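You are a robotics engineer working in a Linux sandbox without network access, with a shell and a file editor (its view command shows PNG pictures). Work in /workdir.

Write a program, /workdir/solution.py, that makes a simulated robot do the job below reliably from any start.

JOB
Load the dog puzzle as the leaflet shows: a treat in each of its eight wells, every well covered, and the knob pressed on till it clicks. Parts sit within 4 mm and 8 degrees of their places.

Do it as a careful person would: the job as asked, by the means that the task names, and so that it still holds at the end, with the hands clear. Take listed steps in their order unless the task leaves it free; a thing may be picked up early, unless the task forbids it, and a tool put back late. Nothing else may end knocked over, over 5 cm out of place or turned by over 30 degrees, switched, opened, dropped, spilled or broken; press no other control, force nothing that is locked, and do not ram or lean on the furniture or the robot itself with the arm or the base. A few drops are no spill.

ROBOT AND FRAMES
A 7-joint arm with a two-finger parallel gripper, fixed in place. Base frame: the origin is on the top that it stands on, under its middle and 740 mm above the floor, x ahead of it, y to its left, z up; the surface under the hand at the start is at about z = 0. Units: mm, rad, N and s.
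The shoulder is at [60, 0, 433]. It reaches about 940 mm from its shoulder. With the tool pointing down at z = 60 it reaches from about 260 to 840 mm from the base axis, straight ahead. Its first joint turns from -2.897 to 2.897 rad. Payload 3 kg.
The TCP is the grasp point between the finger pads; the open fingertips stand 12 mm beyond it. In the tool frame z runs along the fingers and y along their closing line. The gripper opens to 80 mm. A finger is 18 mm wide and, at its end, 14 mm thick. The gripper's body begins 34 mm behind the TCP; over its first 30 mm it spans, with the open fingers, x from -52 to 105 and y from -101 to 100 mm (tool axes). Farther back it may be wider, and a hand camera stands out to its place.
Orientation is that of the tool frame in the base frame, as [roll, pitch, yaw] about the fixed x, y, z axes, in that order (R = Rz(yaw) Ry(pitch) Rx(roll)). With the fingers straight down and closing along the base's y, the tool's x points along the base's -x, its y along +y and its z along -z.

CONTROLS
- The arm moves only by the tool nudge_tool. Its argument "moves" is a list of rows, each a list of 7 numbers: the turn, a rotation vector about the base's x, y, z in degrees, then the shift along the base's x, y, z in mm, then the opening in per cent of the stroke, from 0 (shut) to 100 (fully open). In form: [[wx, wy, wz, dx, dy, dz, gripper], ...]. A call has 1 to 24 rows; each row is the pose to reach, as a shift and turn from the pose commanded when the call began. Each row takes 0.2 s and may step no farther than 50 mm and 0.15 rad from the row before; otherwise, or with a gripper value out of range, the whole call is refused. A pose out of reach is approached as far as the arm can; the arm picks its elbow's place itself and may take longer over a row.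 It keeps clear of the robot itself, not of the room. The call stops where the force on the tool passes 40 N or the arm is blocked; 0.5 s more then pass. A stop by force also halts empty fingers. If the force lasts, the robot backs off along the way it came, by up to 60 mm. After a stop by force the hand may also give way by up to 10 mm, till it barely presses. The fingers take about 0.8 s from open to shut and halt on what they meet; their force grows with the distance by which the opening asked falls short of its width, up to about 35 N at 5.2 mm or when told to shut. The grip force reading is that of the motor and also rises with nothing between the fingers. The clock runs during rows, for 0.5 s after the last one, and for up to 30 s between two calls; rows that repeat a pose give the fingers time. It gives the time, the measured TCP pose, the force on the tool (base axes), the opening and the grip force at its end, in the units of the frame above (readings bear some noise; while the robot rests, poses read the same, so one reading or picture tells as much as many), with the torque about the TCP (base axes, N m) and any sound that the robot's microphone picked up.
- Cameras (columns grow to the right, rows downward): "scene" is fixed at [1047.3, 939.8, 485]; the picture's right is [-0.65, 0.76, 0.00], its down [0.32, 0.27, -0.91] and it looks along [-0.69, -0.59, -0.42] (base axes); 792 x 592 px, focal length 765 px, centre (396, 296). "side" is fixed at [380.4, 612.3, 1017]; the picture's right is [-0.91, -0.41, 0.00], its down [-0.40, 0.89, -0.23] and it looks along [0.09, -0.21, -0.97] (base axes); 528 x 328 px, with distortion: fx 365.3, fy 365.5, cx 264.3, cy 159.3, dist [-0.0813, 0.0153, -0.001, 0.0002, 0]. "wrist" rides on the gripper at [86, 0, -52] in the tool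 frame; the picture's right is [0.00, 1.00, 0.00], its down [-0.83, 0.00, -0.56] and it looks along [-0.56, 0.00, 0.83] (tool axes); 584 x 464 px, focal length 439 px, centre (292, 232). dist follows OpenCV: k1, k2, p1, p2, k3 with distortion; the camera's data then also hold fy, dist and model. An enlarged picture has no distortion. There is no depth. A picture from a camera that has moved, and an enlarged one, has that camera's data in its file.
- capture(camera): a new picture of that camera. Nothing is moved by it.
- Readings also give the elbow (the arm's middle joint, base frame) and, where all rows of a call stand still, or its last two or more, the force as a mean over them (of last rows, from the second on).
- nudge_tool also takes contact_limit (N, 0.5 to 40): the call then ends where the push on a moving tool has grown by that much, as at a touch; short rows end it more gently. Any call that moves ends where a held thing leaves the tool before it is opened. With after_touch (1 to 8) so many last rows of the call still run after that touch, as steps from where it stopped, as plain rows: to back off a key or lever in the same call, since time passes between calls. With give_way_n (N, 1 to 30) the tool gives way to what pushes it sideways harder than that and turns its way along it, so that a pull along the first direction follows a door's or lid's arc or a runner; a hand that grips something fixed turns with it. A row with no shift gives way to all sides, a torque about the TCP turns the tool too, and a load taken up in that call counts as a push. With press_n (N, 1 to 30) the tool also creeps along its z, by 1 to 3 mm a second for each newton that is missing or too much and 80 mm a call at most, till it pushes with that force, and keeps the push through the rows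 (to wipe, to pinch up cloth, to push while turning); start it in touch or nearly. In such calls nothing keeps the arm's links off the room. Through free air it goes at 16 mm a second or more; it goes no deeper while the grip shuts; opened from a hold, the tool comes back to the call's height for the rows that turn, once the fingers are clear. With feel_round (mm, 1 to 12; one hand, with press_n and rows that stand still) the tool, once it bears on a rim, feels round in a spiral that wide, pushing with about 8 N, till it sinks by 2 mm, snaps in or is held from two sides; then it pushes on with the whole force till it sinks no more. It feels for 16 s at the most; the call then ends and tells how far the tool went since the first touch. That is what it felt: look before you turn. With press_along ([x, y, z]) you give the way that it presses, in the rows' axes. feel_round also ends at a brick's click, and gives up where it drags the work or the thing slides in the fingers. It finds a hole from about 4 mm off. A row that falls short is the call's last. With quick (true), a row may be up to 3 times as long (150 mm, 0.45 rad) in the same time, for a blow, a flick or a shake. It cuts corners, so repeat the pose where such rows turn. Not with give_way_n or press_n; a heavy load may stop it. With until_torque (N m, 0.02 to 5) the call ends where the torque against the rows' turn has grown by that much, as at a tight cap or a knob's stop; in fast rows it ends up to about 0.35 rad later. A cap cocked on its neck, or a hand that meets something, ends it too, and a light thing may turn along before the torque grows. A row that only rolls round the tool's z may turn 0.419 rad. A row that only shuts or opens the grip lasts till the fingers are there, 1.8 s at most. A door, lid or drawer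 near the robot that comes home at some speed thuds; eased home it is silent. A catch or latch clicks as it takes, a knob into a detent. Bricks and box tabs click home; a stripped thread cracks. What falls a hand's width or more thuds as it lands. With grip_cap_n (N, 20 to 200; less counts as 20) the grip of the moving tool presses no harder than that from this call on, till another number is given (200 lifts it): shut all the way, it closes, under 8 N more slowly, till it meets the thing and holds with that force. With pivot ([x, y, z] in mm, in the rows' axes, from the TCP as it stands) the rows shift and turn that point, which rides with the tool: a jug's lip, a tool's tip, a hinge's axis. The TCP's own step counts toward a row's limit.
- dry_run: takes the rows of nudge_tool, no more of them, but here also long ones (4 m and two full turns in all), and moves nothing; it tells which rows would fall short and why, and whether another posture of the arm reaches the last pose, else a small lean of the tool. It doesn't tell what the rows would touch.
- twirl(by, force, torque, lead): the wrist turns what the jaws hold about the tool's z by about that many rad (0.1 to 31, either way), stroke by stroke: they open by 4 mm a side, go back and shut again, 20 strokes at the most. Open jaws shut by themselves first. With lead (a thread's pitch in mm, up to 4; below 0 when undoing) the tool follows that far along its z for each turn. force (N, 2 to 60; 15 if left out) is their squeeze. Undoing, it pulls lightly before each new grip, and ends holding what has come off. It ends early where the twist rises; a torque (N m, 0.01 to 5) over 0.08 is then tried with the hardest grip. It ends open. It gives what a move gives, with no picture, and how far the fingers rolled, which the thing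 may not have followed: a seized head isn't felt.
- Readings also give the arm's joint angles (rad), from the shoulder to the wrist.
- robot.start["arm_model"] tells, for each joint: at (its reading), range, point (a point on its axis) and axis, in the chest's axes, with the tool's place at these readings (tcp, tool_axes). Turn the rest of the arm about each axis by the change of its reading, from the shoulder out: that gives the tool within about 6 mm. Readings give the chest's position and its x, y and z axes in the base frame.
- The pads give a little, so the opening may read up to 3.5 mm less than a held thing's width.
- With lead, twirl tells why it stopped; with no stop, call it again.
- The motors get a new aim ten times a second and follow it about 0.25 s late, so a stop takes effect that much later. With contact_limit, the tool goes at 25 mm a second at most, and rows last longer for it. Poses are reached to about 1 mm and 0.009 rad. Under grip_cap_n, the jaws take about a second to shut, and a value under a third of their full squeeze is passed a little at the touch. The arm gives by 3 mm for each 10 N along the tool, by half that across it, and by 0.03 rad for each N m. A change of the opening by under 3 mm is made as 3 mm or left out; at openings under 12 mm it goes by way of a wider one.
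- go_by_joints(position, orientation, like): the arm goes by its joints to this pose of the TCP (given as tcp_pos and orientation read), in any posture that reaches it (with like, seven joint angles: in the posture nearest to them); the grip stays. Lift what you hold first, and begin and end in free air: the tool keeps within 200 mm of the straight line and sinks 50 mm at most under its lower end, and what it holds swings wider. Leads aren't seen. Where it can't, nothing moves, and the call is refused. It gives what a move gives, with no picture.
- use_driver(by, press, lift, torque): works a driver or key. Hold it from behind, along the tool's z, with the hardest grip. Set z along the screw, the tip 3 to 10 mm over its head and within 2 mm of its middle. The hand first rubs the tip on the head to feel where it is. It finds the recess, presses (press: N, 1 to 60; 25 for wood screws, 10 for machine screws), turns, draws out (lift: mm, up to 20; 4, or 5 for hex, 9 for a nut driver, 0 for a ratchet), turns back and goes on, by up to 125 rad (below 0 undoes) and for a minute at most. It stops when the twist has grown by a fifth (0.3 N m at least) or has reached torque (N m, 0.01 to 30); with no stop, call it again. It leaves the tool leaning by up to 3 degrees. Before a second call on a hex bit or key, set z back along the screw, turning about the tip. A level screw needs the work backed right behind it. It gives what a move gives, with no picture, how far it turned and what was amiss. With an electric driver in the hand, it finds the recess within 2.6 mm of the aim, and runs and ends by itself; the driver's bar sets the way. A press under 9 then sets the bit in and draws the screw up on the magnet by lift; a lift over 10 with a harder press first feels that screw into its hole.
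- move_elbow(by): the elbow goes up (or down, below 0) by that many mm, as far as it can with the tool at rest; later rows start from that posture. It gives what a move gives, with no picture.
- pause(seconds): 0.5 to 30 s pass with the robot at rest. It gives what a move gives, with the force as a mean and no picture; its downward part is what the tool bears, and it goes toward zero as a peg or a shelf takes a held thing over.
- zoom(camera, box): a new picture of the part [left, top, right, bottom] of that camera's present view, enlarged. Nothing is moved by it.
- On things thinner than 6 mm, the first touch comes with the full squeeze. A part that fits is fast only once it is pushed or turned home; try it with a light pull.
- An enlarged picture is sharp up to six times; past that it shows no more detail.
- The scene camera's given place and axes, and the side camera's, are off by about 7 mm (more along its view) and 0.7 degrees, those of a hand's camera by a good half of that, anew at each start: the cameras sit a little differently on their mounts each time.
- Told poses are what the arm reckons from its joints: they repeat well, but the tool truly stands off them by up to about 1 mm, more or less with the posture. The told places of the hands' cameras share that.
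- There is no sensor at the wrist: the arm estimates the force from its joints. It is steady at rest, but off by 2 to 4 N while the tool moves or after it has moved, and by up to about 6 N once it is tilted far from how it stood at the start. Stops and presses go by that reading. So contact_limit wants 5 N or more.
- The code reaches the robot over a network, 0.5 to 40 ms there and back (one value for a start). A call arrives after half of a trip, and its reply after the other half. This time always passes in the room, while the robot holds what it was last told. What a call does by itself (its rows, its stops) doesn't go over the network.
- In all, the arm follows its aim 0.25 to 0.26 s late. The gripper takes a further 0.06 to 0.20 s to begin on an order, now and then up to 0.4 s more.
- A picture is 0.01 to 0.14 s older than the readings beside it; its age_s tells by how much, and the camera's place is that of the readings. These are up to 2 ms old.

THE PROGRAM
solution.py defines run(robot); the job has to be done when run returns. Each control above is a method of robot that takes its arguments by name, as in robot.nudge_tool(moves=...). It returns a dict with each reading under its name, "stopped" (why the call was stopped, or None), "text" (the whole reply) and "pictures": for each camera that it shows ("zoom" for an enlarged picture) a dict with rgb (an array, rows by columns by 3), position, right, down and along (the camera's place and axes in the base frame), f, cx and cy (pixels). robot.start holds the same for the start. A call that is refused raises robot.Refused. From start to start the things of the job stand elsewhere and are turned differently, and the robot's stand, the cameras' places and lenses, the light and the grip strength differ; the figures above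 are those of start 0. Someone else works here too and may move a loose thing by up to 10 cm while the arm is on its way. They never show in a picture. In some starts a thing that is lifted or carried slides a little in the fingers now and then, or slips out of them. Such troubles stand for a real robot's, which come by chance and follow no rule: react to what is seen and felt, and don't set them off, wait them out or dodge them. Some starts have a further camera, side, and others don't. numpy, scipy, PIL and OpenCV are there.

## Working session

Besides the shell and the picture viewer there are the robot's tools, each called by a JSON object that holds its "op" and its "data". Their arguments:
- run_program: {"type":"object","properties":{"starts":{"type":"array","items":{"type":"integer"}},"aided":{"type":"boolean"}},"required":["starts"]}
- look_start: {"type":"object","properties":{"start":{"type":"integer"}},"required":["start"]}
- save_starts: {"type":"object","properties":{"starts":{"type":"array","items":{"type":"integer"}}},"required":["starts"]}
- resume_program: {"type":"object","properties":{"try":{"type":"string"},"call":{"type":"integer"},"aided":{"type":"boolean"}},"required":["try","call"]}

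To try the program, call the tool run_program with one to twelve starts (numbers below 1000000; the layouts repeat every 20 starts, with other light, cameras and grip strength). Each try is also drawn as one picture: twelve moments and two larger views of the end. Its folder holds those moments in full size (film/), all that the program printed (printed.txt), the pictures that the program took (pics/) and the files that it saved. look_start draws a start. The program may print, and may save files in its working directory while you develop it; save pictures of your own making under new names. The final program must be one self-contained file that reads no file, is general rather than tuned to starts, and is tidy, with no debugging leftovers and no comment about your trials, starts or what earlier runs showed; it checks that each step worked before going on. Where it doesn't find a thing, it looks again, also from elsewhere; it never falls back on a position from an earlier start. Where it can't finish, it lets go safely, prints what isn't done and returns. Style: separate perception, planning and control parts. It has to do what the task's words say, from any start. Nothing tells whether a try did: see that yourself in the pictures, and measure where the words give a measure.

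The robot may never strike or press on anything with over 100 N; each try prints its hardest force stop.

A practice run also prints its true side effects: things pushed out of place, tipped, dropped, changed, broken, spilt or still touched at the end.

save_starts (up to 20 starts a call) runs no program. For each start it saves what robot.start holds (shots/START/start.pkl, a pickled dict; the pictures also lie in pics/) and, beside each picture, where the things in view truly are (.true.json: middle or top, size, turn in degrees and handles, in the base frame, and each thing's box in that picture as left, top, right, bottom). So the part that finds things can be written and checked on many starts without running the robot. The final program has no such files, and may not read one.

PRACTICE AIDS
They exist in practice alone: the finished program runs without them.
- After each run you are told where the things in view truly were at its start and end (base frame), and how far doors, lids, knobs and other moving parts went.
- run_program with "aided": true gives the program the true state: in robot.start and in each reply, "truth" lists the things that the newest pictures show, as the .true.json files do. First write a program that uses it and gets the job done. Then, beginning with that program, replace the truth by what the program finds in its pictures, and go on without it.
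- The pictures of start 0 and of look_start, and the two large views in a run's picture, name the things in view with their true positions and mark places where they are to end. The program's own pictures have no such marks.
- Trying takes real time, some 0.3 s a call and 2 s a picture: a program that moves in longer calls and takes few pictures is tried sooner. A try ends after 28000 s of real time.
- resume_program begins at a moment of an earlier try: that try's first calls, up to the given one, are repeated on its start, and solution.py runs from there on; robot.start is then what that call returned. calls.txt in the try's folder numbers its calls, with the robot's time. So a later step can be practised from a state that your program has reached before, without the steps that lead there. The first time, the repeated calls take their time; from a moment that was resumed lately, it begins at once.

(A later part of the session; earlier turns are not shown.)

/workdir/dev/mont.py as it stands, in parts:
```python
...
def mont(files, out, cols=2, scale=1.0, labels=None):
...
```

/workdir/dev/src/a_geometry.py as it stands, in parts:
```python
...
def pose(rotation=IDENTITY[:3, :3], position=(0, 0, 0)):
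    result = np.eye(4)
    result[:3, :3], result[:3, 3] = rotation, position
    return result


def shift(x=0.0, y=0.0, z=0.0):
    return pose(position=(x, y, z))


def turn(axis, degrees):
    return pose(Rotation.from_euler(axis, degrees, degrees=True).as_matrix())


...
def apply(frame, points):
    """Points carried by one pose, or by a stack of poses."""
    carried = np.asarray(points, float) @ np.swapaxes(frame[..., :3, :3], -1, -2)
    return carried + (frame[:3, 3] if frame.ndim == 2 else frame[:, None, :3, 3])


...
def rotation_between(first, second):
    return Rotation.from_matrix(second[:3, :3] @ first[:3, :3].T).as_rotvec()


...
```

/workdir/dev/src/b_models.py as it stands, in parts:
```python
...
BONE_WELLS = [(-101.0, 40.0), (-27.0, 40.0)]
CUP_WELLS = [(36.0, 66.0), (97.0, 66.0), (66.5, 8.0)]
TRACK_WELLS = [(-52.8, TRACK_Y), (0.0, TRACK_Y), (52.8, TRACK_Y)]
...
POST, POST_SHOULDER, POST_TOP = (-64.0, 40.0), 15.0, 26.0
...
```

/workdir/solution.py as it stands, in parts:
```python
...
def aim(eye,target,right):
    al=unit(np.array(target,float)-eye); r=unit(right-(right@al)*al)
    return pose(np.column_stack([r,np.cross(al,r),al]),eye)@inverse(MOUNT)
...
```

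```bash
cd /workdir && ls -la . dev dev/src runs && cat dev/src/a_geometry.py dev/src/b_models.py
```

```text
.:
total 36
drwxr-xr-x  7 agent agent 4096 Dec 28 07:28 .
drwxr-xr-x 22 root  root  4096 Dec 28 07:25 ..
drwxr-xr-x  4 agent agent 4096 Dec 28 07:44 dev
drwxr-xr-x  2 agent agent 4096 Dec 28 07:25 pics
drwxr-xr-x 17 agent agent 4096 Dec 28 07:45 runs
drwxr-xr-x 22 agent agent 4096 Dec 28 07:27 shots
-rw-r--r--  1 agent agent 7666 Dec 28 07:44 solution.py
drwxr-xr-x  3 agent agent 4096 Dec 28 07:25 start0

dev:
total 64
drwxr-xr-x 4 agent agent 4096 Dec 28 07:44 .
drwxr-xr-x 7 agent agent 4096 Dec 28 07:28 ..
-rw-r--r-- 1 agent agent 2238 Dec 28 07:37 ba0.py
-rw-r--r-- 1 agent agent  884 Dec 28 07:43 col.py
-rw-r--r-- 1 agent agent 4273 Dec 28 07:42 dims.py
-rw-r--r-- 1 agent agent  176 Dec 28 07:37 he0.npy
drwxr-xr-x 2 agent agent 4096 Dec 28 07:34 img
-rw-r--r-- 1 agent agent 1265 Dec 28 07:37 meas.py
-rw-r--r-- 1 agent agent 1939 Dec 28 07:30 mini.py
-rw-r--r-- 1 agent agent  866 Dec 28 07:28 mont.py
-rw-r--r-- 1 agent agent  507 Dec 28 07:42 o2.py
-rw-r--r-- 1 agent agent 2015 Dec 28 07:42 o3.py
-rw-r--r-- 1 agent agent 1212 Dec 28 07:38 ortho.py
-rw-r--r-- 1 agent agent  421 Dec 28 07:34 show.py
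drwxr-xr-x 2 agent agent 4096 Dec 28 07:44 src

dev/src:
total 20
drwxr-xr-x 2 agent agent 4096 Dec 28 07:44 .
drwxr-xr-x 4 agent agent 4096 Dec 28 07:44 ..
-rw-r--r-- 1 agent agent 3896 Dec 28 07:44 a_geometry.py
-rw-r--r-- 1 agent agent 4931 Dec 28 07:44 b_models.py

runs:
total 68
drwxr-xr-x 17 agent agent 4096 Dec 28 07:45 .
drwxr-xr-x  7 agent agent 4096 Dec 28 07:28 ..
drwxr-xr-x  4 agent agent 4096 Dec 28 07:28 002_start0
drwxr-xr-x  4 agent agent 4096 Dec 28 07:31 003_start0
drwxr-xr-x  4 agent agent 4096 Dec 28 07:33 004_start0
drwxr-xr-x  4 agent agent 4096 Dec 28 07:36 005_start0
drwxr-xr-x  4 agent agent 4096 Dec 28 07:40 006_start0
drwxr-xr-x  4 agent agent 4096 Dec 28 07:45 007_start20
drwxr-xr-x  4 agent agent 4096 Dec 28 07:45 007_start21
drwxr-xr-x  4 agent agent 4096 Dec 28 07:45 007_start22
drwxr-xr-x  4 agent agent 4096 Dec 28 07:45 007_start23
drwxr-xr-x  4 agent agent 4096 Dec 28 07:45 007_start24
drwxr-xr-x  4 agent agent 4096 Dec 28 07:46 007_start25
drwxr-xr-x  4 agent agent 4096 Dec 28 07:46 007_start26
drwxr-xr-x  4 agent agent 4096 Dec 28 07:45 007_start27
drwxr-xr-x  4 agent agent 4096 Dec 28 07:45 007_start28
drwxr-xr-x  4 agent agent 4096 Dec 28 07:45 007_start29
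"""Loads the dog treat puzzle in the leaflet's order.

Treats go into the eight wells, then come the two sliders, the stop block, the three cups, the
bone and the knob. Everything is found with the wrist camera by fitting shape models to edges.
Lengths are in mm, and poses are 4 x 4 matrices in the robot's base frame.
"""
import itertools
from dataclasses import dataclass, field

import cv2
import numpy as np
from scipy import ndimage
from scipy.optimize import least_squares
from scipy.spatial.transform import Rotation

# ======================================================================================
# Geometry
# ======================================================================================

IDENTITY = np.eye(4)
UP = np.array([0.0, 0.0, 1.0])


def pose(rotation=IDENTITY[:3, :3], position=(0, 0, 0)):
    result = np.eye(4)
    result[:3, :3], result[:3, 3] = rotation, position
    return result


def shift(x=0.0, y=0.0, z=0.0):
    return pose(position=(x, y, z))


def turn(axis, degrees):
    return pose(Rotation.from_euler(axis, degrees, degrees=True).as_matrix())


def twist(vector):
    """The pose of a six-vector: a shift, then a rotation vector."""
    return pose(Rotation.from_rotvec(vector[3:]).as_matrix(), vector[:3])


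def inverse(frame):
    return np.linalg.inv(frame)


def apply(frame, points):
    """Points carried by one pose, or by a stack of poses."""
    carried = np.asarray(points, float) @ np.swapaxes(frame[..., :3, :3], -1, -2)
    return carried + (frame[:3, 3] if frame.ndim == 2 else frame[:, None, :3, 3])


def unit(vectors):
    return vectors / np.maximum(np.linalg.norm(vectors, axis=-1, keepdims=True), 1e-9)


def rotation_between(first, second):
    return Rotation.from_matrix(second[:3, :3] @ first[:3, :3].T).as_rotvec()


def distance(first, second):
    return float(np.linalg.norm(first[:3, 3] - second[:3, 3]))


def tilt(frame):
    """Degrees between a frame's z axis and the vertical."""
    return float(np.degrees(np.arccos(np.clip(frame[2, 2], -1, 1))))


def heading(frame):
    return float(np.degrees(np.arctan2(frame[1, 0], frame[0, 0])))


def corners(x, y, z):
    return np.array(list(itertools.product(x, y, z)), float)


def circle(radius, count, x=0.0, y=0.0):
    angle = np.linspace(0, 2 * np.pi, count, endpoint=False)
    return np.column_stack([x + radius * np.cos(angle), y + radius * np.sin(angle)])


def lathe(profile, count=28):
    """The vertices of a round body with this (radius, height) profile."""
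    return np.vstack([np.column_stack([circle(r, count), np.full(count, z)]) for r, z in profile])


def peg(radius, bottom, top, fillet):
    return lathe([(radius, bottom), (radius, top - fillet),
                  (radius - 0.3 * fillet, top - 0.3 * fillet), (radius - fillet, top)])


def slab(half_x, half_y, bottom, top, radius, chamfer=0.6):
    """The vertices of a box with round corners and broken edges."""
    post = lathe([(radius - chamfer, bottom), (radius, bottom + chamfer),
                  (radius, top - chamfer), (radius - chamfer, top)], 12)
    x, y = half_x - radius, half_y - radius
    return np.vstack([post + place for place in corners((-x, x), (-y, y), (0,))])


def rim(polygon, height, step=2.0, hole=False):
    """Rows of point and outward direction along the top edge of an anticlockwise polygon."""
    polygon = np.asarray(polygon, float)
    rows = []
    for start, end in zip(polygon, np.roll(polygon, -1, axis=0)):
        count = max(1, round(np.linalg.norm(end - start) / step))
        along = unit(end - start) * (-1 if hole else 1)
        for share in (np.arange(count) + 0.5) / count:
            rows.append([*(start + share * (end - start)), height, along[1], -along[0], 0.0])
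    return np.array(rows)


def rectangle(half_x, half_y, x=0.0, y=0.0):
    return np.array([(-1, -1), (1, -1), (1, 1), (-1, 1)]) * (half_x, half_y) + (x, y)


# ======================================================================================
# Models of the puzzle and of the robot
# ======================================================================================

@dataclass(eq=False)
class Shape:
    """A kind of thing. Its frame has z up and, for a loose part, lies in the underside."""
    name: str
    solids: list                # convex pieces, as vertices
    colour: tuple               # hue from, hue to (degrees), least saturation
    rims: np.ndarray = None     # top edges to fit; without them the silhouette is fitted
    round: bool = False
    count: int = 1
    grips: tuple = ()           # (closing direction in degrees or None for any, width)
    shoulder: float = 0.0       # the fingertips stay above this height
    entry: float = 0.0          # height over its place at which it is still free of the puzzle

    def __post_init__(self):
        vertices = np.vstack(self.solids)
        self.height = vertices[:, 2].max()
        self.radius = np.linalg.norm(vertices[:, :2], axis=1).max()
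        self.middle = np.array([0.0, 0.0, self.height / 2])


# The puzzle's frame lies in its top face, with x to the right and y up as the leaflet draws it.
MAT_TOP = 8.0
PUZZLE_THICKNESS = 26.0
WELL_RADIUS, WELL_DEPTH = 14.0, 20.0
TRACK_Y, TRACK_HEIGHT, SLIDE = -60.0, 9.5, 53.2
BONE_WELLS = [(-101.0, 40.0), (-27.0, 40.0)]
CUP_WELLS = [(36.0, 66.0), (97.0, 66.0), (66.5, 8.0)]
TRACK_WELLS = [(-52.8, TRACK_Y), (0.0, TRACK_Y), (52.8, TRACK_Y)]
WELLS = BONE_WELLS + TRACK_WELLS + CUP_WELLS
POST, POST_SHOULDER, POST_TOP = (-64.0, 40.0), 15.0, 26.0

PUZZLE = Shape(
    "puzzle",
    [corners((-132, 132), (-100, 100), (-PUZZLE_THICKNESS, 0)),
     corners((-84.5, 84.5), (TRACK_Y - 29.5, TRACK_Y + 29.5), (0, TRACK_HEIGHT)),
     peg(6.5, 0, POST_TOP, 1) + (*POST, 0)] + [peg(28, 0, 6.5, 0) + (*at, 0) for at in CUP_WELLS],
    (155, 205, 0.2),
    np.vstack([rim(rectangle(131.8, 99.8), 0, 4)]
              + [rim(circle(WELL_RADIUS, 32, *at), 0, 3, hole=True) for at in WELLS]))

TREAT = Shape(
    "treat", [lathe([(6.9, 0), (8.3, 1.4), (8.3, 14.6), (6.9, 16)])], (-25, 32, 0.16),
    round=True, count=8, grips=((None, 17),), shoulder=5.0, entry=WELL_DEPTH + TRACK_HEIGHT)

SLIDER = Shape(
    "slider", [slab(25, 23, 0, 4.4, 2.8), slab(25, 17.2, 3, 11, 1.2), slab(7, 11, 9, 27, 2.5)],
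    (14, 38, 0.36), count=2, grips=((0, 14), (90, 22)), shoulder=11.0, entry=TRACK_HEIGHT)

BLOCK = Shape(
    "stop block", [slab(25.8, 22.8, 0, 16, 2.8), peg(9, 14, 32, 2.7)], (-15, 11, 0.33),
    grips=((None, 18),), shoulder=16.0, entry=11.0)

CUP = Shape(
    "cup", [lathe([(23.6, 0), (23.6, 14), (22.5, 18), (20.4, 23), (17.7, 26), (12, 29)]),
            peg(10.5, 25, 44, 2.9)],
    (38, 64, 0.42), round=True, count=3, grips=((None, 21),), shoulder=29.0, entry=6.5)

BONE_QUARTER = np.array([(56.5, 0), (60, 5.2), (61.3, 11.2), (60, 17.2), (56.4, 22.4),
                         (51.2, 25.8), (45, 26.9), (39, 25.4), (33, 21), (22, 15)])
BONE_HALF = np.vstack([BONE_QUARTER[:0:-1] * (1, -1), BONE_QUARTER])
BONE_OUTLINE = np.vstack([BONE_HALF, -BONE_HALF])
BONE_END = np.vstack([np.column_stack([BONE_HALF, np.full(len(BONE_HALF), z)]) for z in (0, 14)])
BONE = Shape(
    "bone", [corners((-22, 22), (-15, 15), (0, 14)), BONE_END, BONE_END * (-1, 1, 1)], (),
    np.vstack([rim(BONE_OUTLINE, 14), rim(circle(7.25, 32), 14, hole=True)]),
    grips=((90, 30),), entry=POST_TOP)

KNOB = Shape(
    "knob", [np.vstack([lathe([(11.1, 0)]), peg(11.8, 0.7, 17.2, 2.7)])], (205, 236, 0.4),
    round=True, grips=((None, 24),), shoulder=1.5, entry=POST_TOP - POST_SHOULDER)

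PARTS = (TREAT, SLIDER, BLOCK, CUP, BONE, KNOB)
MAT_COLOUR = (222, 305, 0.09)
MAT_BALANCE = np.array([0.96, 0.91, 1.13])

SHOULDER = np.array([60.0, 0.0, 433.0])
UPPER_ARM, FOREARM, FOREARM_KINK, WRIST_OFFSET, WRIST_TO_TCP = 326.6, 392.8, 0.212, 88.0, 207.0
STAND = [corners((-210, 146), (-135, 213), (0, 100)), peg(85, 0, 520, 0) + (60, 0, 0),
         peg(45, 0, 1000, 0) + (-165, 165, 0)]
FULL_OPENING = 80.0
TIP_LENGTH, TIP_HALF_WIDTH, TIP_THICKNESS = 12.0, 9.0, 14.0
HAND_BODY = [((-22, 22), (-101, 101), (-60, -34)), ((-32, 32), (-104, 104), (-110, -60)),
             ((-52, -28), (-17, 17), (-84, -47)), ((80, 98), (-14, 14), (-75, -45)),
             ((30, 110), (-14, 14), (-100, -62)), ((-48, 48), (-88, 55), (-150, -110)),
             ((-55, 55), (-55, 55), (-260, -150))]


def finger_boxes(opening):
    """The x, y and z ranges of the fingers in the tool frame."""
    boxes = []
    for side in (-1, 1):
        inner = side * opening / 2
        boxes.append(((-TIP_HALF_WIDTH, TIP_HALF_WIDTH), (inner, inner + side * TIP_THICKNESS),
                      (-6, TIP_LENGTH)))
        boxes.append(((-10.5, 10.5), (inner + side * 5, inner + side * 19), (-15, -6)))
        boxes.append(((-10.5, 10.5), (inner + side * 10, inner + side * 26), (-34, -15)))
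    return boxes
```

```bash
cd /workdir && cat dev/mini.py dev/ba0.py dev/mont.py && cat solution.py
```

```text
import numpy as np, time, pickle
from scipy.spatial.transform import Rotation as Rot
class A:
    def __init__(s, robot):
        s.r=robot; s.last=robot.start; s.grip=100; s.log=[]
    @property
    def p(s): return np.array(s.last['tcp_pos'])
    @property
    def R(s): return Rot.from_euler('xyz',s.last['orientation']).as_matrix()
    def go(s,p,R=None,grip=None,step=40,hold=1,**kw):
        R=s.R if R is None else R
        if grip is not None: s.grip=grip
        d=np.array(p)-s.p; w=Rot.from_matrix(R@s.R.T).as_rotvec()
        n=max(1,int(np.ceil(max(np.linalg.norm(d)/step,np.linalg.norm(w)/0.14))))
        n=min(n,24-hold)
        rows=[[*np.degrees(w*k/n),*(d*k/n),s.grip] for k in list(range(1,n+1))+[n]*hold]
        t=time.time()
        s.last=s.r.nudge_tool(moves=[[float(v) for v in r] for r in rows],**kw)
        l=s.last
        print('go',np.round(p,1),'->',l['tcp_pos'],'err',np.round(s.p-p,2),np.round(np.degrees(Rot.from_matrix(s.R@R.T).as_rotvec()),2),'F',l['force'],'w',l['gripper_width'],l['gripper_force'],'q',l['joint angles'],l['stopped'],list(l.get('pictures',{})),'t',l['clock'])
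        return l
    def shot(s,box=None,tag='',cam='wrist'):
        r=s.r.capture(camera=cam) if box is None else s.r.zoom(camera=cam,box=[int(b) for b in box])
        pic=list(r['pictures'].values())[0]
        s.log.append(dict(tag=tag,pic=pic,p=s.p,R=s.R,w=s.last['gripper_width'],truth=r.get('truth'),q=s.last['joint angles']))
        return r
    def save(s,name='log.pkl'):
        pickle.dump(s.log,open(name,'wb'))
def tool(yaw,pitch=0):
    # yaw: direction of tool x in the plane (deg); pitch: about tool y
    return (Rot.from_euler('z',yaw,degrees=True)*Rot.from_euler('x',180,degrees=True)*Rot.from_euler('y',pitch,degrees=True)).as_matrix()
CAM=np.array([86.3,0,-52]); AL=np.array([-0.5622,0,0.827])
def look(target,dist,yaw,pitch):
    R=tool(yaw,pitch)
    return np.array(target)-dist*(R@AL)-R@CAM, R
import sys; sys.path.insert(0,'dev')
from meas import *
L=pickle.load(open('runs/003_start0/log.pkl','rb'))
for s in range(20):
    st=pickle.load(open(f'shots/{s}/start.pkl','rb')); w=st['pictures']['wrist']; R=Rot.from_euler('xyz',st['orientation']).as_matrix()
    if s<6: print(s,np.round((w['position']-st['tcp_pos'])@R,1),np.round(w['along']@R,4),{k:v for k,v in w.items() if k in('f','cx','cy','dist','fy')},[ (c,'dist' in p) for c,p in st['pictures'].items()])
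    assert 'dist' not in w
W0=np.array([[-101,40],[-27,40],[36,65.5],[96.6,65.5],[66,8],[-52.5,-59.5],[0,-59.5],[52.5,-59.5]])
# params: handeye6, base x y z yaw, wells 16, r, halfx, halfy, pp offset
x0=np.r_[np.zeros(6),410,355,34,np.pi,W0.ravel(),14,132,100,0,0]
a=np.linspace(0,2*np.pi,40,endpoint=False)
def model(x):
    W=x[10:26].reshape(8,2); r,hx,hy=x[26:29]
    P=[np.c_[w[0]+r*np.cos(a),w[1]+r*np.sin(a),0*a] for w in W]; T=[np.c_[-np.sin(a),np.cos(a),0*a]]*8
    t=np.linspace(-.95,.95,40)
    for sx in(-1,1):
        P+=[np.c_[0*t+sx*hx,t*hy,0*t],np.c_[t*hx,0*t+sx*hy,0*t]]; T+=[np.c_[0*t,0*t+1,0*t],np.c_[0*t+1,0*t,0*t]]
    R=Rot.from_euler('z',x[9]).as_matrix()
    return np.vstack(P)@R.T+x[6:9],np.vstack(T)@R.T
x=x0.copy()
full=[l for l in L if l['pic']['f']<440]
for it,(S,rng) in enumerate([(full,10),(full,6),(full,4),(full,3),(L,5),(L,3),(L,3)]):
    obs=[]
    P,T=model(x)
    for l in S:
        c=Cam(l['pic'],x[:6]); uv=c.proj(P); t=c.proj(P+T*0.1)-uv; t/=np.linalg.norm(t,axis=1)[:,None]; n=np.c_[-t[:,1],t[:,0]]
        ok=(uv[:,0]>12)&(uv[:,0]<572)&(uv[:,1]>12)&(uv[:,1]<452)
        if ok.sum()==0: continue
        d,g=search(l['pic']['rgb'].astype(float),uv[ok],n[ok],rng)
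        i=np.where(ok)[0][g>15]
        obs.append((l,i,uv[i]+d[g>15,None]*n[i],n[i]))
    def res(x):
        P,_=model(x)
        r=[((Cam(l['pic'],x[:6]).proj(P[i])+x[29:31]-m)*n).sum(1)*439/l['pic']['f'] for l,i,m,n in obs]
        return np.concatenate(r+[x[29:31]*1000])
    r=least_squares(res,x,loss='cauchy',f_scale=0.5,x_scale='jac'); x=r.x
    print(it,np.median(abs(r.fun)),np.round(x[:3],2),np.round(np.degrees(x[3:6]),3),np.round(x[6:9],2),np.degrees(x[9]),np.round(x[26:],2))
print(np.round(x[10:26].reshape(8,2),2))
np.save('dev/he0.npy',x[:6])
import sys, cv2, numpy as np
def mont(files, out, cols=2, scale=1.0, labels=None):
    ims=[cv2.imread(f) if isinstance(f,str) else f for f in files]
    ims=[cv2.resize(i,None,fx=scale,fy=scale,interpolation=cv2.INTER_AREA if scale<1 else cv2.INTER_CUBIC) if scale!=1 else i.copy() for i in ims]
    h=max(i.shape[0] for i in ims); w=max(i.shape[1] for i in ims)
    rows=(len(ims)+cols-1)//cols
    M=np.zeros((rows*h,cols*w,3),np.uint8)
    for k,i in enumerate(ims):
        if labels: cv2.putText(i,str(labels[k]),(4,16),0,0.55,(0,0,255),2)
        M[(k//cols)*h:(k//cols)*h+i.shape[0],(k%cols)*w:(k%cols)*w+i.shape[1]]=i
    cv2.imwrite(out,M)
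if __name__=='__main__':
    out,cols,scale=sys.argv[1],int(sys.argv[2]),float(sys.argv[3])
    fs=sys.argv[4:]
    mont(fs,out,cols,scale,[f.split('/')[-1][:7] if 'shots' not in f else f.split('/')[1] for f in fs])
"""Loads the dog treat puzzle in the leaflet's order.

Treats go into the eight wells, then come the two sliders, the stop block, the three cups, the
bone and the knob. Everything is found with the wrist camera by fitting shape models to edges.
Lengths are in mm, and poses are 4 x 4 matrices in the robot's base frame.
"""
import itertools
from dataclasses import dataclass, field

import cv2
import numpy as np
from scipy import ndimage
from scipy.optimize import least_squares
from scipy.spatial.transform import Rotation

# ======================================================================================
# Geometry
# ======================================================================================

IDENTITY = np.eye(4)
UP = np.array([0.0, 0.0, 1.0])


def pose(rotation=IDENTITY[:3, :3], position=(0, 0, 0)):
    result = np.eye(4)
    result[:3, :3], result[:3, 3] = rotation, position
    return result


def shift(x=0.0, y=0.0, z=0.0):
    return pose(position=(x, y, z))


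def turn(axis, degrees):
    return pose(Rotation.from_euler(axis, degrees, degrees=True).as_matrix())


def twist(vector):
    """The pose of a six-vector: a shift, then a rotation vector."""
    return pose(Rotation.from_rotvec(vector[3:]).as_matrix(), vector[:3])


def inverse(frame):
    return np.linalg.inv(frame)


def apply(frame, points):
    """Points carried by one pose, or by a stack of poses."""
    carried = np.asarray(points, float) @ np.swapaxes(frame[..., :3, :3], -1, -2)
    return carried + (frame[:3, 3] if frame.ndim == 2 else frame[:, None, :3, 3])


def unit(vectors):
    return vectors / np.maximum(np.linalg.norm(vectors, axis=-1, keepdims=True), 1e-9)


def rotation_between(first, second):
    return Rotation.from_matrix(second[:3, :3] @ first[:3, :3].T).as_rotvec()


def distance(first, second):
    return float(np.linalg.norm(first[:3, 3] - second[:3, 3]))


def tilt(frame):
    """Degrees between a frame's z axis and the vertical."""
    return float(np.degrees(np.arccos(np.clip(frame[2, 2], -1, 1))))


def heading(frame):
    return float(np.degrees(np.arctan2(frame[1, 0], frame[0, 0])))


def corners(x, y, z):
    return np.array(list(itertools.product(x, y, z)), float)


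def circle(radius, count, x=0.0, y=0.0):
    angle = np.linspace(0, 2 * np.pi, count, endpoint=False)
    return np.column_stack([x + radius * np.cos(angle), y + radius * np.sin(angle)])


def lathe(profile, count=28):
    """The vertices of a round body with this (radius, height) profile."""
    return np.vstack([np.column_stack([circle(r, count), np.full(count, z)]) for r, z in profile])


def peg(radius, bottom, top, fillet):
    return lathe([(radius, bottom), (radius, top - fillet),
                  (radius - 0.3 * fillet, top - 0.3 * fillet), (radius - fillet, top)])


def slab(half_x, half_y, bottom, top, radius, chamfer=0.6):
    """The vertices of a box with round corners and broken edges."""
    post = lathe([(radius - chamfer, bottom), (radius, bottom + chamfer),
                  (radius, top - chamfer), (radius - chamfer, top)], 12)
    x, y = half_x - radius, half_y - radius
    return np.vstack([post + place for place in corners((-x, x), (-y, y), (0,))])


def rim(polygon, height, step=2.0, hole=False):
    """Rows of point and outward direction along the top edge of an anticlockwise polygon."""
    polygon = np.asarray(polygon, float)
    rows = []
    for start, end in zip(polygon, np.roll(polygon, -1, axis=0)):
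        count = max(1, round(np.linalg.norm(end - start) / step))
        along = unit(end - start) * (-1 if hole else 1)
        for share in (np.arange(count) + 0.5) / count:
            rows.append([*(start + share * (end - start)), height, along[1], -along[0], 0.0])
    return np.array(rows)


def rectangle(half_x, half_y, x=0.0, y=0.0):
    return np.array([(-1, -1), (1, -1), (1, 1), (-1, 1)]) * (half_x, half_y) + (x, y)


import numpy as np, time, pickle
from scipy.spatial.transform import Rotation as Rot
class A:
    def __init__(s, robot):
        s.r=robot; s.last=robot.start; s.grip=100; s.log=[]
    @property
    def p(s): return np.array(s.last['tcp_pos'])
    @property
    def R(s): return Rot.from_euler('xyz',s.last['orientation']).as_matrix()
    def go(s,p,R=None,grip=None,step=40,hold=1,**kw):
        R=s.R if R is None else R
        if grip is not None: s.grip=grip
        d=np.array(p)-s.p; w=Rot.from_matrix(R@s.R.T).as_rotvec()
        n=max(1,int(np.ceil(max(np.linalg.norm(d)/step,np.linalg.norm(w)/0.14))))
        n=min(n,24-hold)
        rows=[[*np.degrees(w*k/n),*(d*k/n),s.grip] for k in list(range(1,n+1))+[n]*hold]
        t=time.time()
        s.last=s.r.nudge_tool(moves=[[float(v) for v in r] for r in rows],**kw)
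        l=s.last
        print('go',np.round(p,1),'->',l['tcp_pos'],'err',np.round(s.p-p,2),np.round(np.degrees(Rot.from_matrix(s.R@R.T).as_rotvec()),2),'F',l['force'],'w',l['gripper_width'],l['gripper_force'],'q',l['joint angles'],l['stopped'],list(l.get('pictures',{})),'t',l['clock'])
        return l
    def shot(s,box=None,tag='',cam='wrist'):
        r=s.r.capture(camera=cam) if box is None else s.r.zoom(camera=cam,box=[int(b) for b in box])
        pic=list(r['pictures'].values())[0]
        s.log.append(dict(tag=tag,pic=pic,p=s.p,R=s.R,w=s.last['gripper_width'],truth=r.get('truth'),q=s.last['joint angles']))
        return r
    def save(s,name='log.pkl'):
        pickle.dump(s.log,open(name,'wb'))
def tool(yaw,pitch=0):
    # yaw: direction of tool x in the plane (deg); pitch: about tool y
    return (Rot.from_euler('z',yaw,degrees=True)*Rot.from_euler('x',180,degrees=True)*Rot.from_euler('y',pitch,degrees=True)).as_matrix()
CAM=np.array([86.3,0,-52]); AL=np.array([-0.5622,0,0.827])
def look(target,dist,yaw,pitch):
    R=tool(yaw,pitch)
    return np.array(target)-dist*(R@AL)-R@CAM, R
import json
MOUNT=pose(np.column_stack([[0,1,0],[-0.8273,0,-0.5618],[-0.5618,0,0.8273]]),[86.4,0,-52])
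S=np.array([60.,0,433])
def aim(eye,target,right):
    al=unit(np.array(target,float)-eye); r=unit(right-(right@al)*al)
    return pose(np.column_stack([r,np.cross(al,r),al]),eye)@inverse(MOUNT)
def goto(a,T):
    for k in range(4):
        a.go(T[:3,3],T[:3,:3])
        if np.linalg.norm(a.p-T[:3,3])<3: break
def run(robot):
    a=A(robot)
    c=robot.start['pictures']['scene']
    hsv=cv2.cvtColor(c['rgb'],cv2.COLOR_RGB2HSV_FULL).astype(float); hsv[...,0]*=360/256
    m=((hsv[...,0]>222)&(hsv[...,0]<305)&(hsv[...,1]>23)&(hsv[...,2]>70)).astype(np.uint8)
    m=cv2.morphologyEx(m,cv2.MORPH_OPEN,np.ones((5,5)))
    m2=cv2.dilate(m,np.ones((25,25)))
    n,lab,st,_=cv2.connectedComponentsWithStats(m2); k=1+np.argmax(st[1:,4]); v,u=np.nonzero((lab==k)&(m>0))
    ray=np.outer((u-c['cx'])/c['f'],c['right'])+np.outer((v-c['cy'])/c['f'],c['down'])+c['along']
    P=c['position']+ray*((8-c['position'][2])/ray[:,2:])
    (cx,cy),(w,h),ang=cv2.minAreaRect(P[:,:2].astype(np.float32))
    if h>w: ang+=90
    print('mat',cx,cy,w,h,ang)
    M=shift(cx,cy,8)@turn('z',ang)
    a.go(a.p+[0,0,100])
    for sx,sy in ((-1,-1),(-1,1),(1,1),(1,-1)):
        t=apply(M,[sx*170,sy*140,0]); out=unit((t-S)*[1,1,0]); r=np.linalg.norm((t-S)[:2])
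        eye=S*[1,1,0]+out*np.clip(r,260,560)+[0,0,580]; right=np.cross(UP,out)
        for d in (-35,35):
            goto(a,shift(*(right*d))@aim(eye,t,right)); a.shot(tag='survey')
    b=[t for t in robot.start['truth'] if 'base' in t['name']][0]['centre']; b=np.array(b)
    az=np.degrees(np.arctan2(b[1],b[0]-60))
    for rho in (-70,20,110):
        p,R=look(b,380,az+180+rho,5); goto(a,pose(R,p)); a.shot(tag='calib')
    a.save(); json.dump(robot.start['truth'],open('truth.json','w'))
```

View /workdir/start0/pics/000_scene.png

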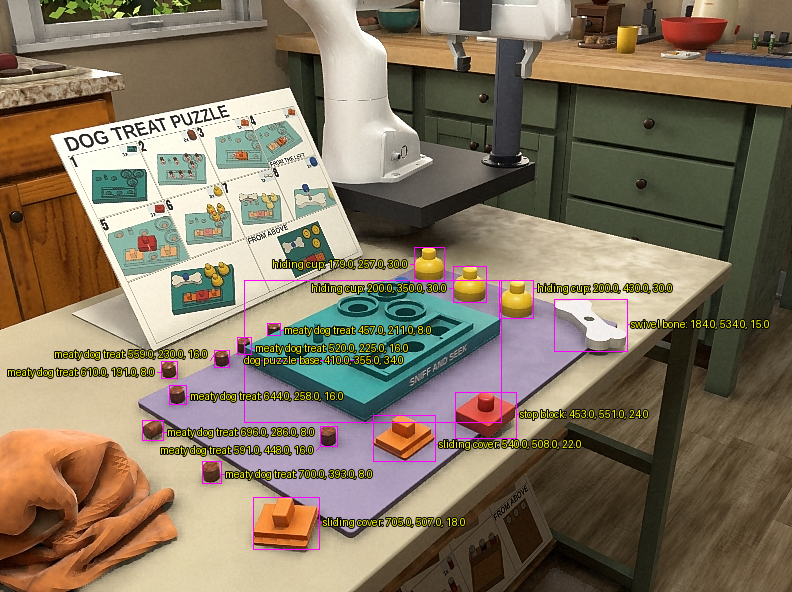

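```bash
cd /workdir && cat > dev/sv.py <<'E'
import sys,pickle; sys.path.insert(0,'dev')
from mont import *
s=sys.argv[1]
L=pickle.load(open(f'runs/007_start{s}/log.pkl','rb'))
mont([L[i]['pic']['rgb'][...,::-1] for i in (0,2,4,6,8,9)],'dev/img/sv.png',3,0.9)
import json
for t in json.load(open(f'runs/007_start{s}/truth.json')): print({k:v for k,v in t.items() if k in('name','centre','tilt','yaw','turn')})
print(L[0]['pic'].keys())
E
python3 dev/sv.py 22; python3 - <<'E'
import json
print(json.load(open('/workdir/runs/007_start22/truth.json'))[:3])
E
```

```text
{'name': 'dog puzzle base', 'centre': [460.0, 305.0, 34.0], 'yaw': -180.0, 'tilt': 0}
{'name': 'meaty dog treat', 'centre': [692.0, 143.0, 8.0], 'yaw': -167.0, 'tilt': 0}
{'name': 'meaty dog treat', 'centre': [539.0, 436.0, 16.0], 'yaw': -54.0, 'tilt': 0}
{'name': 'meaty dog treat', 'centre': [636.0, 392.0, 16.0], 'yaw': -67.0, 'tilt': 0}
{'name': 'meaty dog treat', 'centre': [686.0, 436.0, 16.0], 'yaw': -55.0, 'tilt': 0}
{'name': 'meaty dog treat', 'centre': [655.0, 274.0, 16.0], 'yaw': -78.0, 'tilt': 0}
{'name': 'meaty dog treat', 'centre': [763.0, 285.0, 8.0], 'yaw': -102.0, 'tilt': 0}
{'name': 'meaty dog treat', 'centre': [626.0, 210.0, 16.0], 'yaw': 163.0, 'tilt': 0}
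{'name': 'meaty dog treat', 'centre': [650.0, 428.0, 16.0], 'yaw': -1.0, 'tilt': 0}
{'name': 'sliding cover', 'centre': [776.0, 449.0, 14.0], 'yaw': -180.0, 'tilt': 0}
{'name': 'sliding cover', 'centre': [590.0, 458.0, 22.0], 'yaw': -180.0, 'tilt': 0}
{'name': 'stop block', 'centre': [511.0, 516.0, 23.0], 'yaw': 46.0, 'tilt': 13}
{'name': 'hiding cup', 'centre': [250.0, 220.0, 30.0], 'yaw': -180.0, 'tilt': 0}
{'name': 'hiding cup', 'centre': [250.0, 300.0, 30.0], 'yaw': -180.0, 'tilt': 0}
{'name': 'hiding cup', 'centre': [250.0, 380.0, 30.0], 'yaw': -180.0, 'tilt': 0}
{'name': 'swivel bone', 'centre': [278.0, 477.0, 15.0], 'yaw': 24.0, 'tilt': 0}
dict_keys(['position', 'right', 'down', 'along', 'f', 'cx', 'cy', 'age_s', 'rgb'])
[{'name': 'dog puzzle base', 'centre': [460.0, 305.0, 34.0], 'size': [264.0, 200.0, 52.0], 'yaw': -180.0, 'tilt': 0, 'foot_top_z': [8.0, 60.0]}, {'name': 'meaty dog treat', 'centre': [692.0, 143.0, 8.0], 'size': [17.0, 17.0, 16.0], 'yaw': -167.0, 'tilt': 0, 'foot_top_z': [0.0, 16.0]}, {'name': 'meaty dog treat', 'centre': [539.0, 436.0, 16.0], 'size': [17.0, 17.0, 16.0], 'yaw': -54.0, 'tilt': 0, 'foot_top_z': [8.0, 24.0]}]
```

View /workdir/dev/img/sv.png

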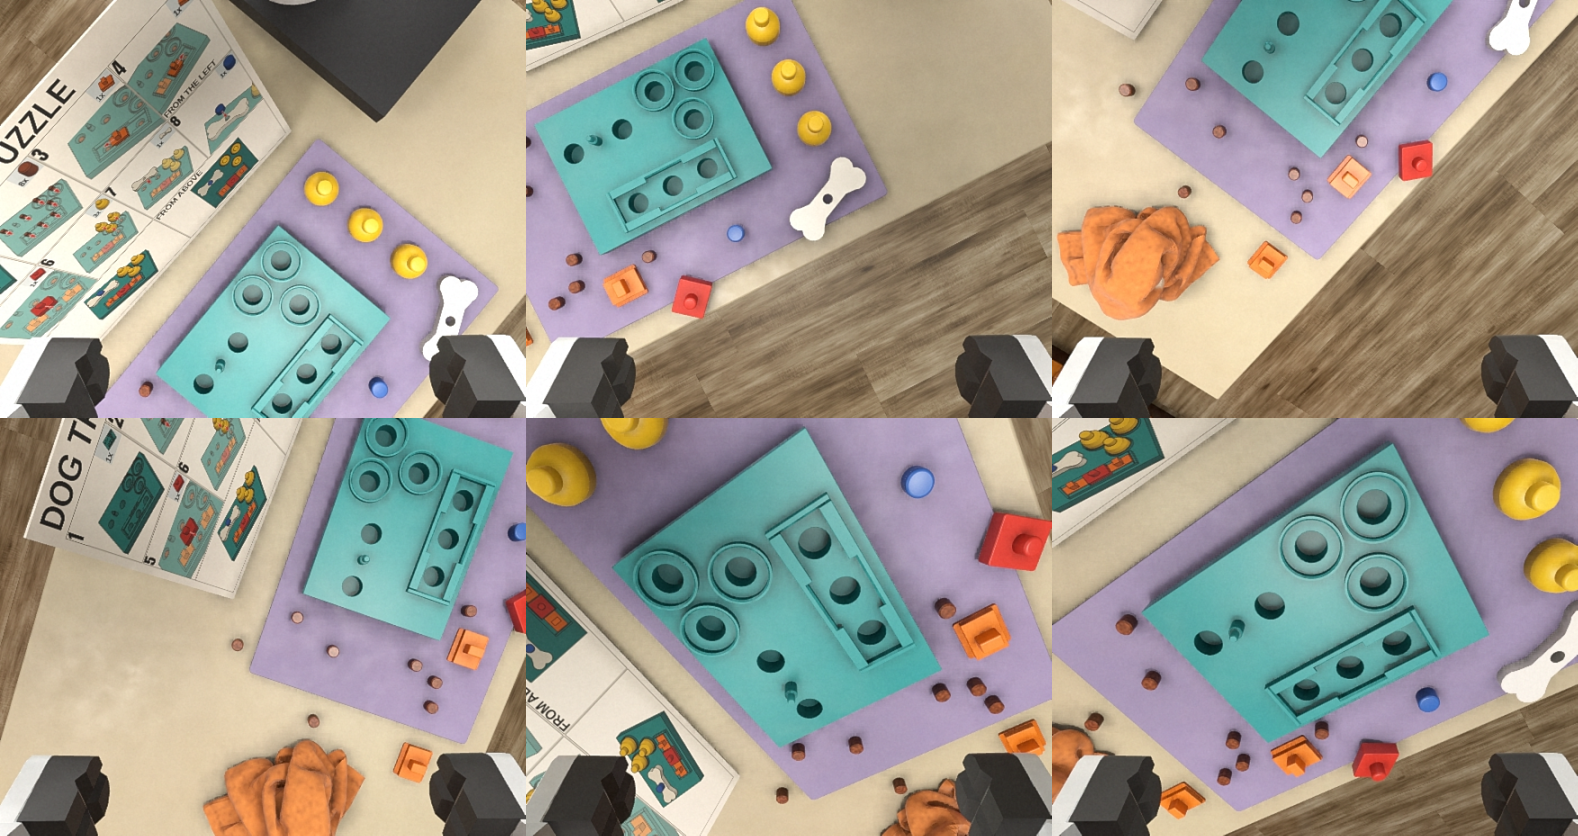

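```bash
cd /workdir && cat > dev/arm0.py <<'E'
import pickle, json
MOUNT=pose(np.column_stack([[0,1,0],[-0.8273,0,-0.5618],[-0.5618,0,0.8273]]),[86.4,0,-52])
LOG=open('log.txt','w')
def log(*a): print(*a,file=LOG,flush=True)
def hand(p,yaw,pitch=0): return shift(*p)@turn('z',yaw)@turn('x',180)@turn('y',pitch)
class Arm:
    def __init__(s,robot):
        s.robot=robot; s.reading=robot.start; s.aim=s.tool; s.opening=80.; s.shots=[]
    @property
    def tool(s): return pose(Rotation.from_euler('xyz',s.reading['orientation']).as_matrix(),s.reading['tcp_pos'])
    def move(s,T,step=40,hold=1,tag='',**kw):
        while True:
            d=T[:3,3]-s.aim[:3,3]; w=rotation_between(s.aim,T)
            n=max(1,int(np.ceil(max(np.linalg.norm(d)/step,np.linalg.norm(w)/0.14))))
            m=min(n,24-hold)
            rows=[[*map(float,np.degrees(w*k/n)),*map(float,d*k/n),s.opening/0.8] for k in list(range(1,m+1))+[m]*hold]
            l=s.reading=s.robot.nudge_tool(moves=rows,**kw)
            want=pose(Rotation.from_rotvec(w*m/n).as_matrix()@s.aim[:3,:3],s.aim[:3,3]+d*m/n)
            log(tag,'want',want[:3,3].round(1),'err',(s.tool-want)[:3,3].round(2),np.degrees(rotation_between(want,s.tool)).round(2),'F',l['force'],'w',l['gripper_width'],l['gripper_force'],'q',l['joint angles'],'stop',l['stopped'],'t',l['clock'],{k:v for k,v in l.items() if k not in('tcp_pos','orientation','force','wrist_torque','gripper_width','gripper_force','joint angles','elbow','clock','stopped','text','pictures','truth','chest position','chest axes',"joints allow a turn about the tool's z of")})
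            if l['stopped'] or kw.get('press_n'): log('   TEXT',l['text']); s.aim=s.tool; return l
            s.aim=want
            if m==n: return l
    def grip(s,o,hold=3,**kw):
        s.opening=o; return s.move(s.aim,hold=hold,tag=f'grip{o}',**kw)
    def shot(s,tag='',box=None,cam='wrist'):
        r=s.robot.capture(camera=cam) if box is None else s.robot.zoom(camera=cam,box=[int(b) for b in box])
        s.shots.append(dict(tag=tag,pic=list(r['pictures'].values())[0],T=s.tool,w=s.reading['gripper_width'],truth=r.get('truth')))
        return r
    def save(s): pickle.dump(s.shots,open('log.pkl','wb'))
E
cat > dev/t1.py <<'E'
def run(robot):
    a=Arm(robot); tr=robot.start['truth']
    B=shift(460,305,34)@turn('z',180)
    def up(z=110): T=a.aim.copy(); T[2,3]=z; a.move(T)
    def pick(p,z,yaw,op,**kw):
        a.opening=op; a.move(hand((*p,110),yaw)); a.shot('above'); a.move(hand((*p,z),yaw),step=20,tag='down'); a.shot('at')
        a.grip(0,**kw); a.shot('held'); up(); a.shot('lifted')
    def at(xy,z,yaw): return hand(apply(B,[*xy,z]),yaw)
    # treats
    for p,w,cap in (((539,436),TRACK_WELLS[0],200),((636,392),CUP_WELLS[0],20),((655,274),BONE_WELLS[0],20)):
        pick(p,8+5+12,180,36,grip_cap_n=cap)
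        h={TRACK_WELLS[0]:9.5,CUP_WELLS[0]:6.5}.get(w,0)
        a.move(at(w,76,180)); a.move(at(w,h+1.5+12,180),step=20); a.shot('drop'); a.grip(26); a.shot('dropped'); up(); a.shot('after')
    # slider
    pick((590,458),8+11+2+12,180+90,40,grip_cap_n=200)
    a.move(at((0,-60),76,270)); a.move(at((0,-60),25+13,270),step=20); a.shot('hover')
    a.move(at((0,-60),25-3,270),step=4,contact_limit=8,tag='seat'); a.shot('seated')
    T=a.aim@shift(0,0,-0.8); a.move(T)
    a.move(shift(60,0,0)@a.aim,step=5,contact_limit=10,tag='slide'); a.shot('slid')
    a.grip(30); up(); a.shot('after')
    # cup
    pick((250,380),8+29+2+12,180,44)
    a.move(at(CUP_WELLS[0],76,180)); a.move(at(CUP_WELLS[0],43+10,180),step=20); a.shot('hover')
    a.move(at(CUP_WELLS[0],43-3,180),step=4,contact_limit=8,tag='seat'); a.shot('seated'); a.grip(40); up(); a.shot('after')
    # bone
    pick((278,477),8+3+12,24+180,50)
    a.move(at(POST,76,180)); a.move(at(POST,15+30,180),step=20); a.shot('hover')
    a.move(at(POST,15-3,180),step=4,contact_limit=8,tag='seat'); a.shot('seated'); a.grip(50); up(); a.shot('after')
    a.move(hand((430,450,110),180)); a.shot('knob')
    a.save()
E
cat dev/src/a_geometry.py dev/src/b_models.py dev/arm0.py dev/t1.py > solution.py
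```

```text
(no output)
```

{"op": "run_program", "data": {"starts": [22], "aided": true}}

```text
start 22: the program ran to its end; ended at 89 s after 98 calls; force stops 2, the hardest at 40 N; side effects: none; picture: runs/008_start22/film.png
truly, at the start (base frame, mm): dog puzzle base middle [460.0, 305.0, 34.0], turned -180.0 degrees; meaty dog treat middle [692.0, 143.0, 8.0], turned -167.0 degrees; meaty dog treat middle [539.0, 436.0, 16.0], turned -54.0 degrees; meaty dog treat middle [636.0, 392.0, 16.0], turned -67.0 degrees; meaty dog treat middle [686.0, 436.0, 16.0], turned -55.0 degrees; meaty dog treat middle [655.0, 274.0, 16.0], turned -78.0 degrees; meaty dog treat middle [763.0, 285.0, 8.0], turned -102.0 degrees; meaty dog treat middle [626.0, 210.0, 16.0], turned 163.0 degrees; meaty dog treat middle [650.0, 428.0, 16.0], turned -1.0 degrees; sliding cover middle [776.0, 449.0, 14.0], turned -180.0 degrees; sliding cover middle [590.0, 458.0, 22.0], turned -180.0 degrees; stop block middle [511.0, 516.0, 23.0], turned 46.0 degrees; hiding cup middle [250.0, 220.0, 30.0], turned -180.0 degrees; hiding cup middle [250.0, 300.0, 30.0], turned -180.0 degrees; hiding cup middle [250.0, 380.0, 30.0], turned -180.0 degrees; swivel bone middle [278.0, 477.0, 15.0], turned 24.0 degrees
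truly, at the end (base frame, mm): dog puzzle base middle [464.0, 306.0, 34.0], turned 179.0 degrees; meaty dog treat middle [692.0, 143.0, 8.0], turned -167.0 degrees; meaty dog treat middle [539.0, 436.0, 16.0], turned -54.0 degrees; meaty dog treat middle [636.0, 392.0, 16.0], turned -67.0 degrees; meaty dog treat middle [686.0, 436.0, 16.0], turned -55.0 degrees; meaty dog treat middle [564.0, 264.0, 22.0], turned -80.0 degrees; meaty dog treat middle [763.0, 285.0, 8.0], turned -102.0 degrees; meaty dog treat middle [626.0, 210.0, 16.0], turned 163.0 degrees; meaty dog treat middle [650.0, 428.0, 16.0], turned -1.0 degrees; sliding cover middle [776.0, 449.0, 14.0], turned -180.0 degrees; sliding cover middle [513.0, 365.0, 48.0], turned 180.0 degrees; stop block middle [511.0, 517.0, 23.0], turned 46.0 degrees; hiding cup middle [250.0, 220.0, 30.0], turned -180.0 degrees; hiding cup middle [250.0, 300.0, 30.0], turned -180.0 degrees; hiding cup middle [426.0, 240.0, 56.0], turned 176.0 degrees; swivel bone middle [528.0, 265.0, 41.0], turned 0.0 degrees
```

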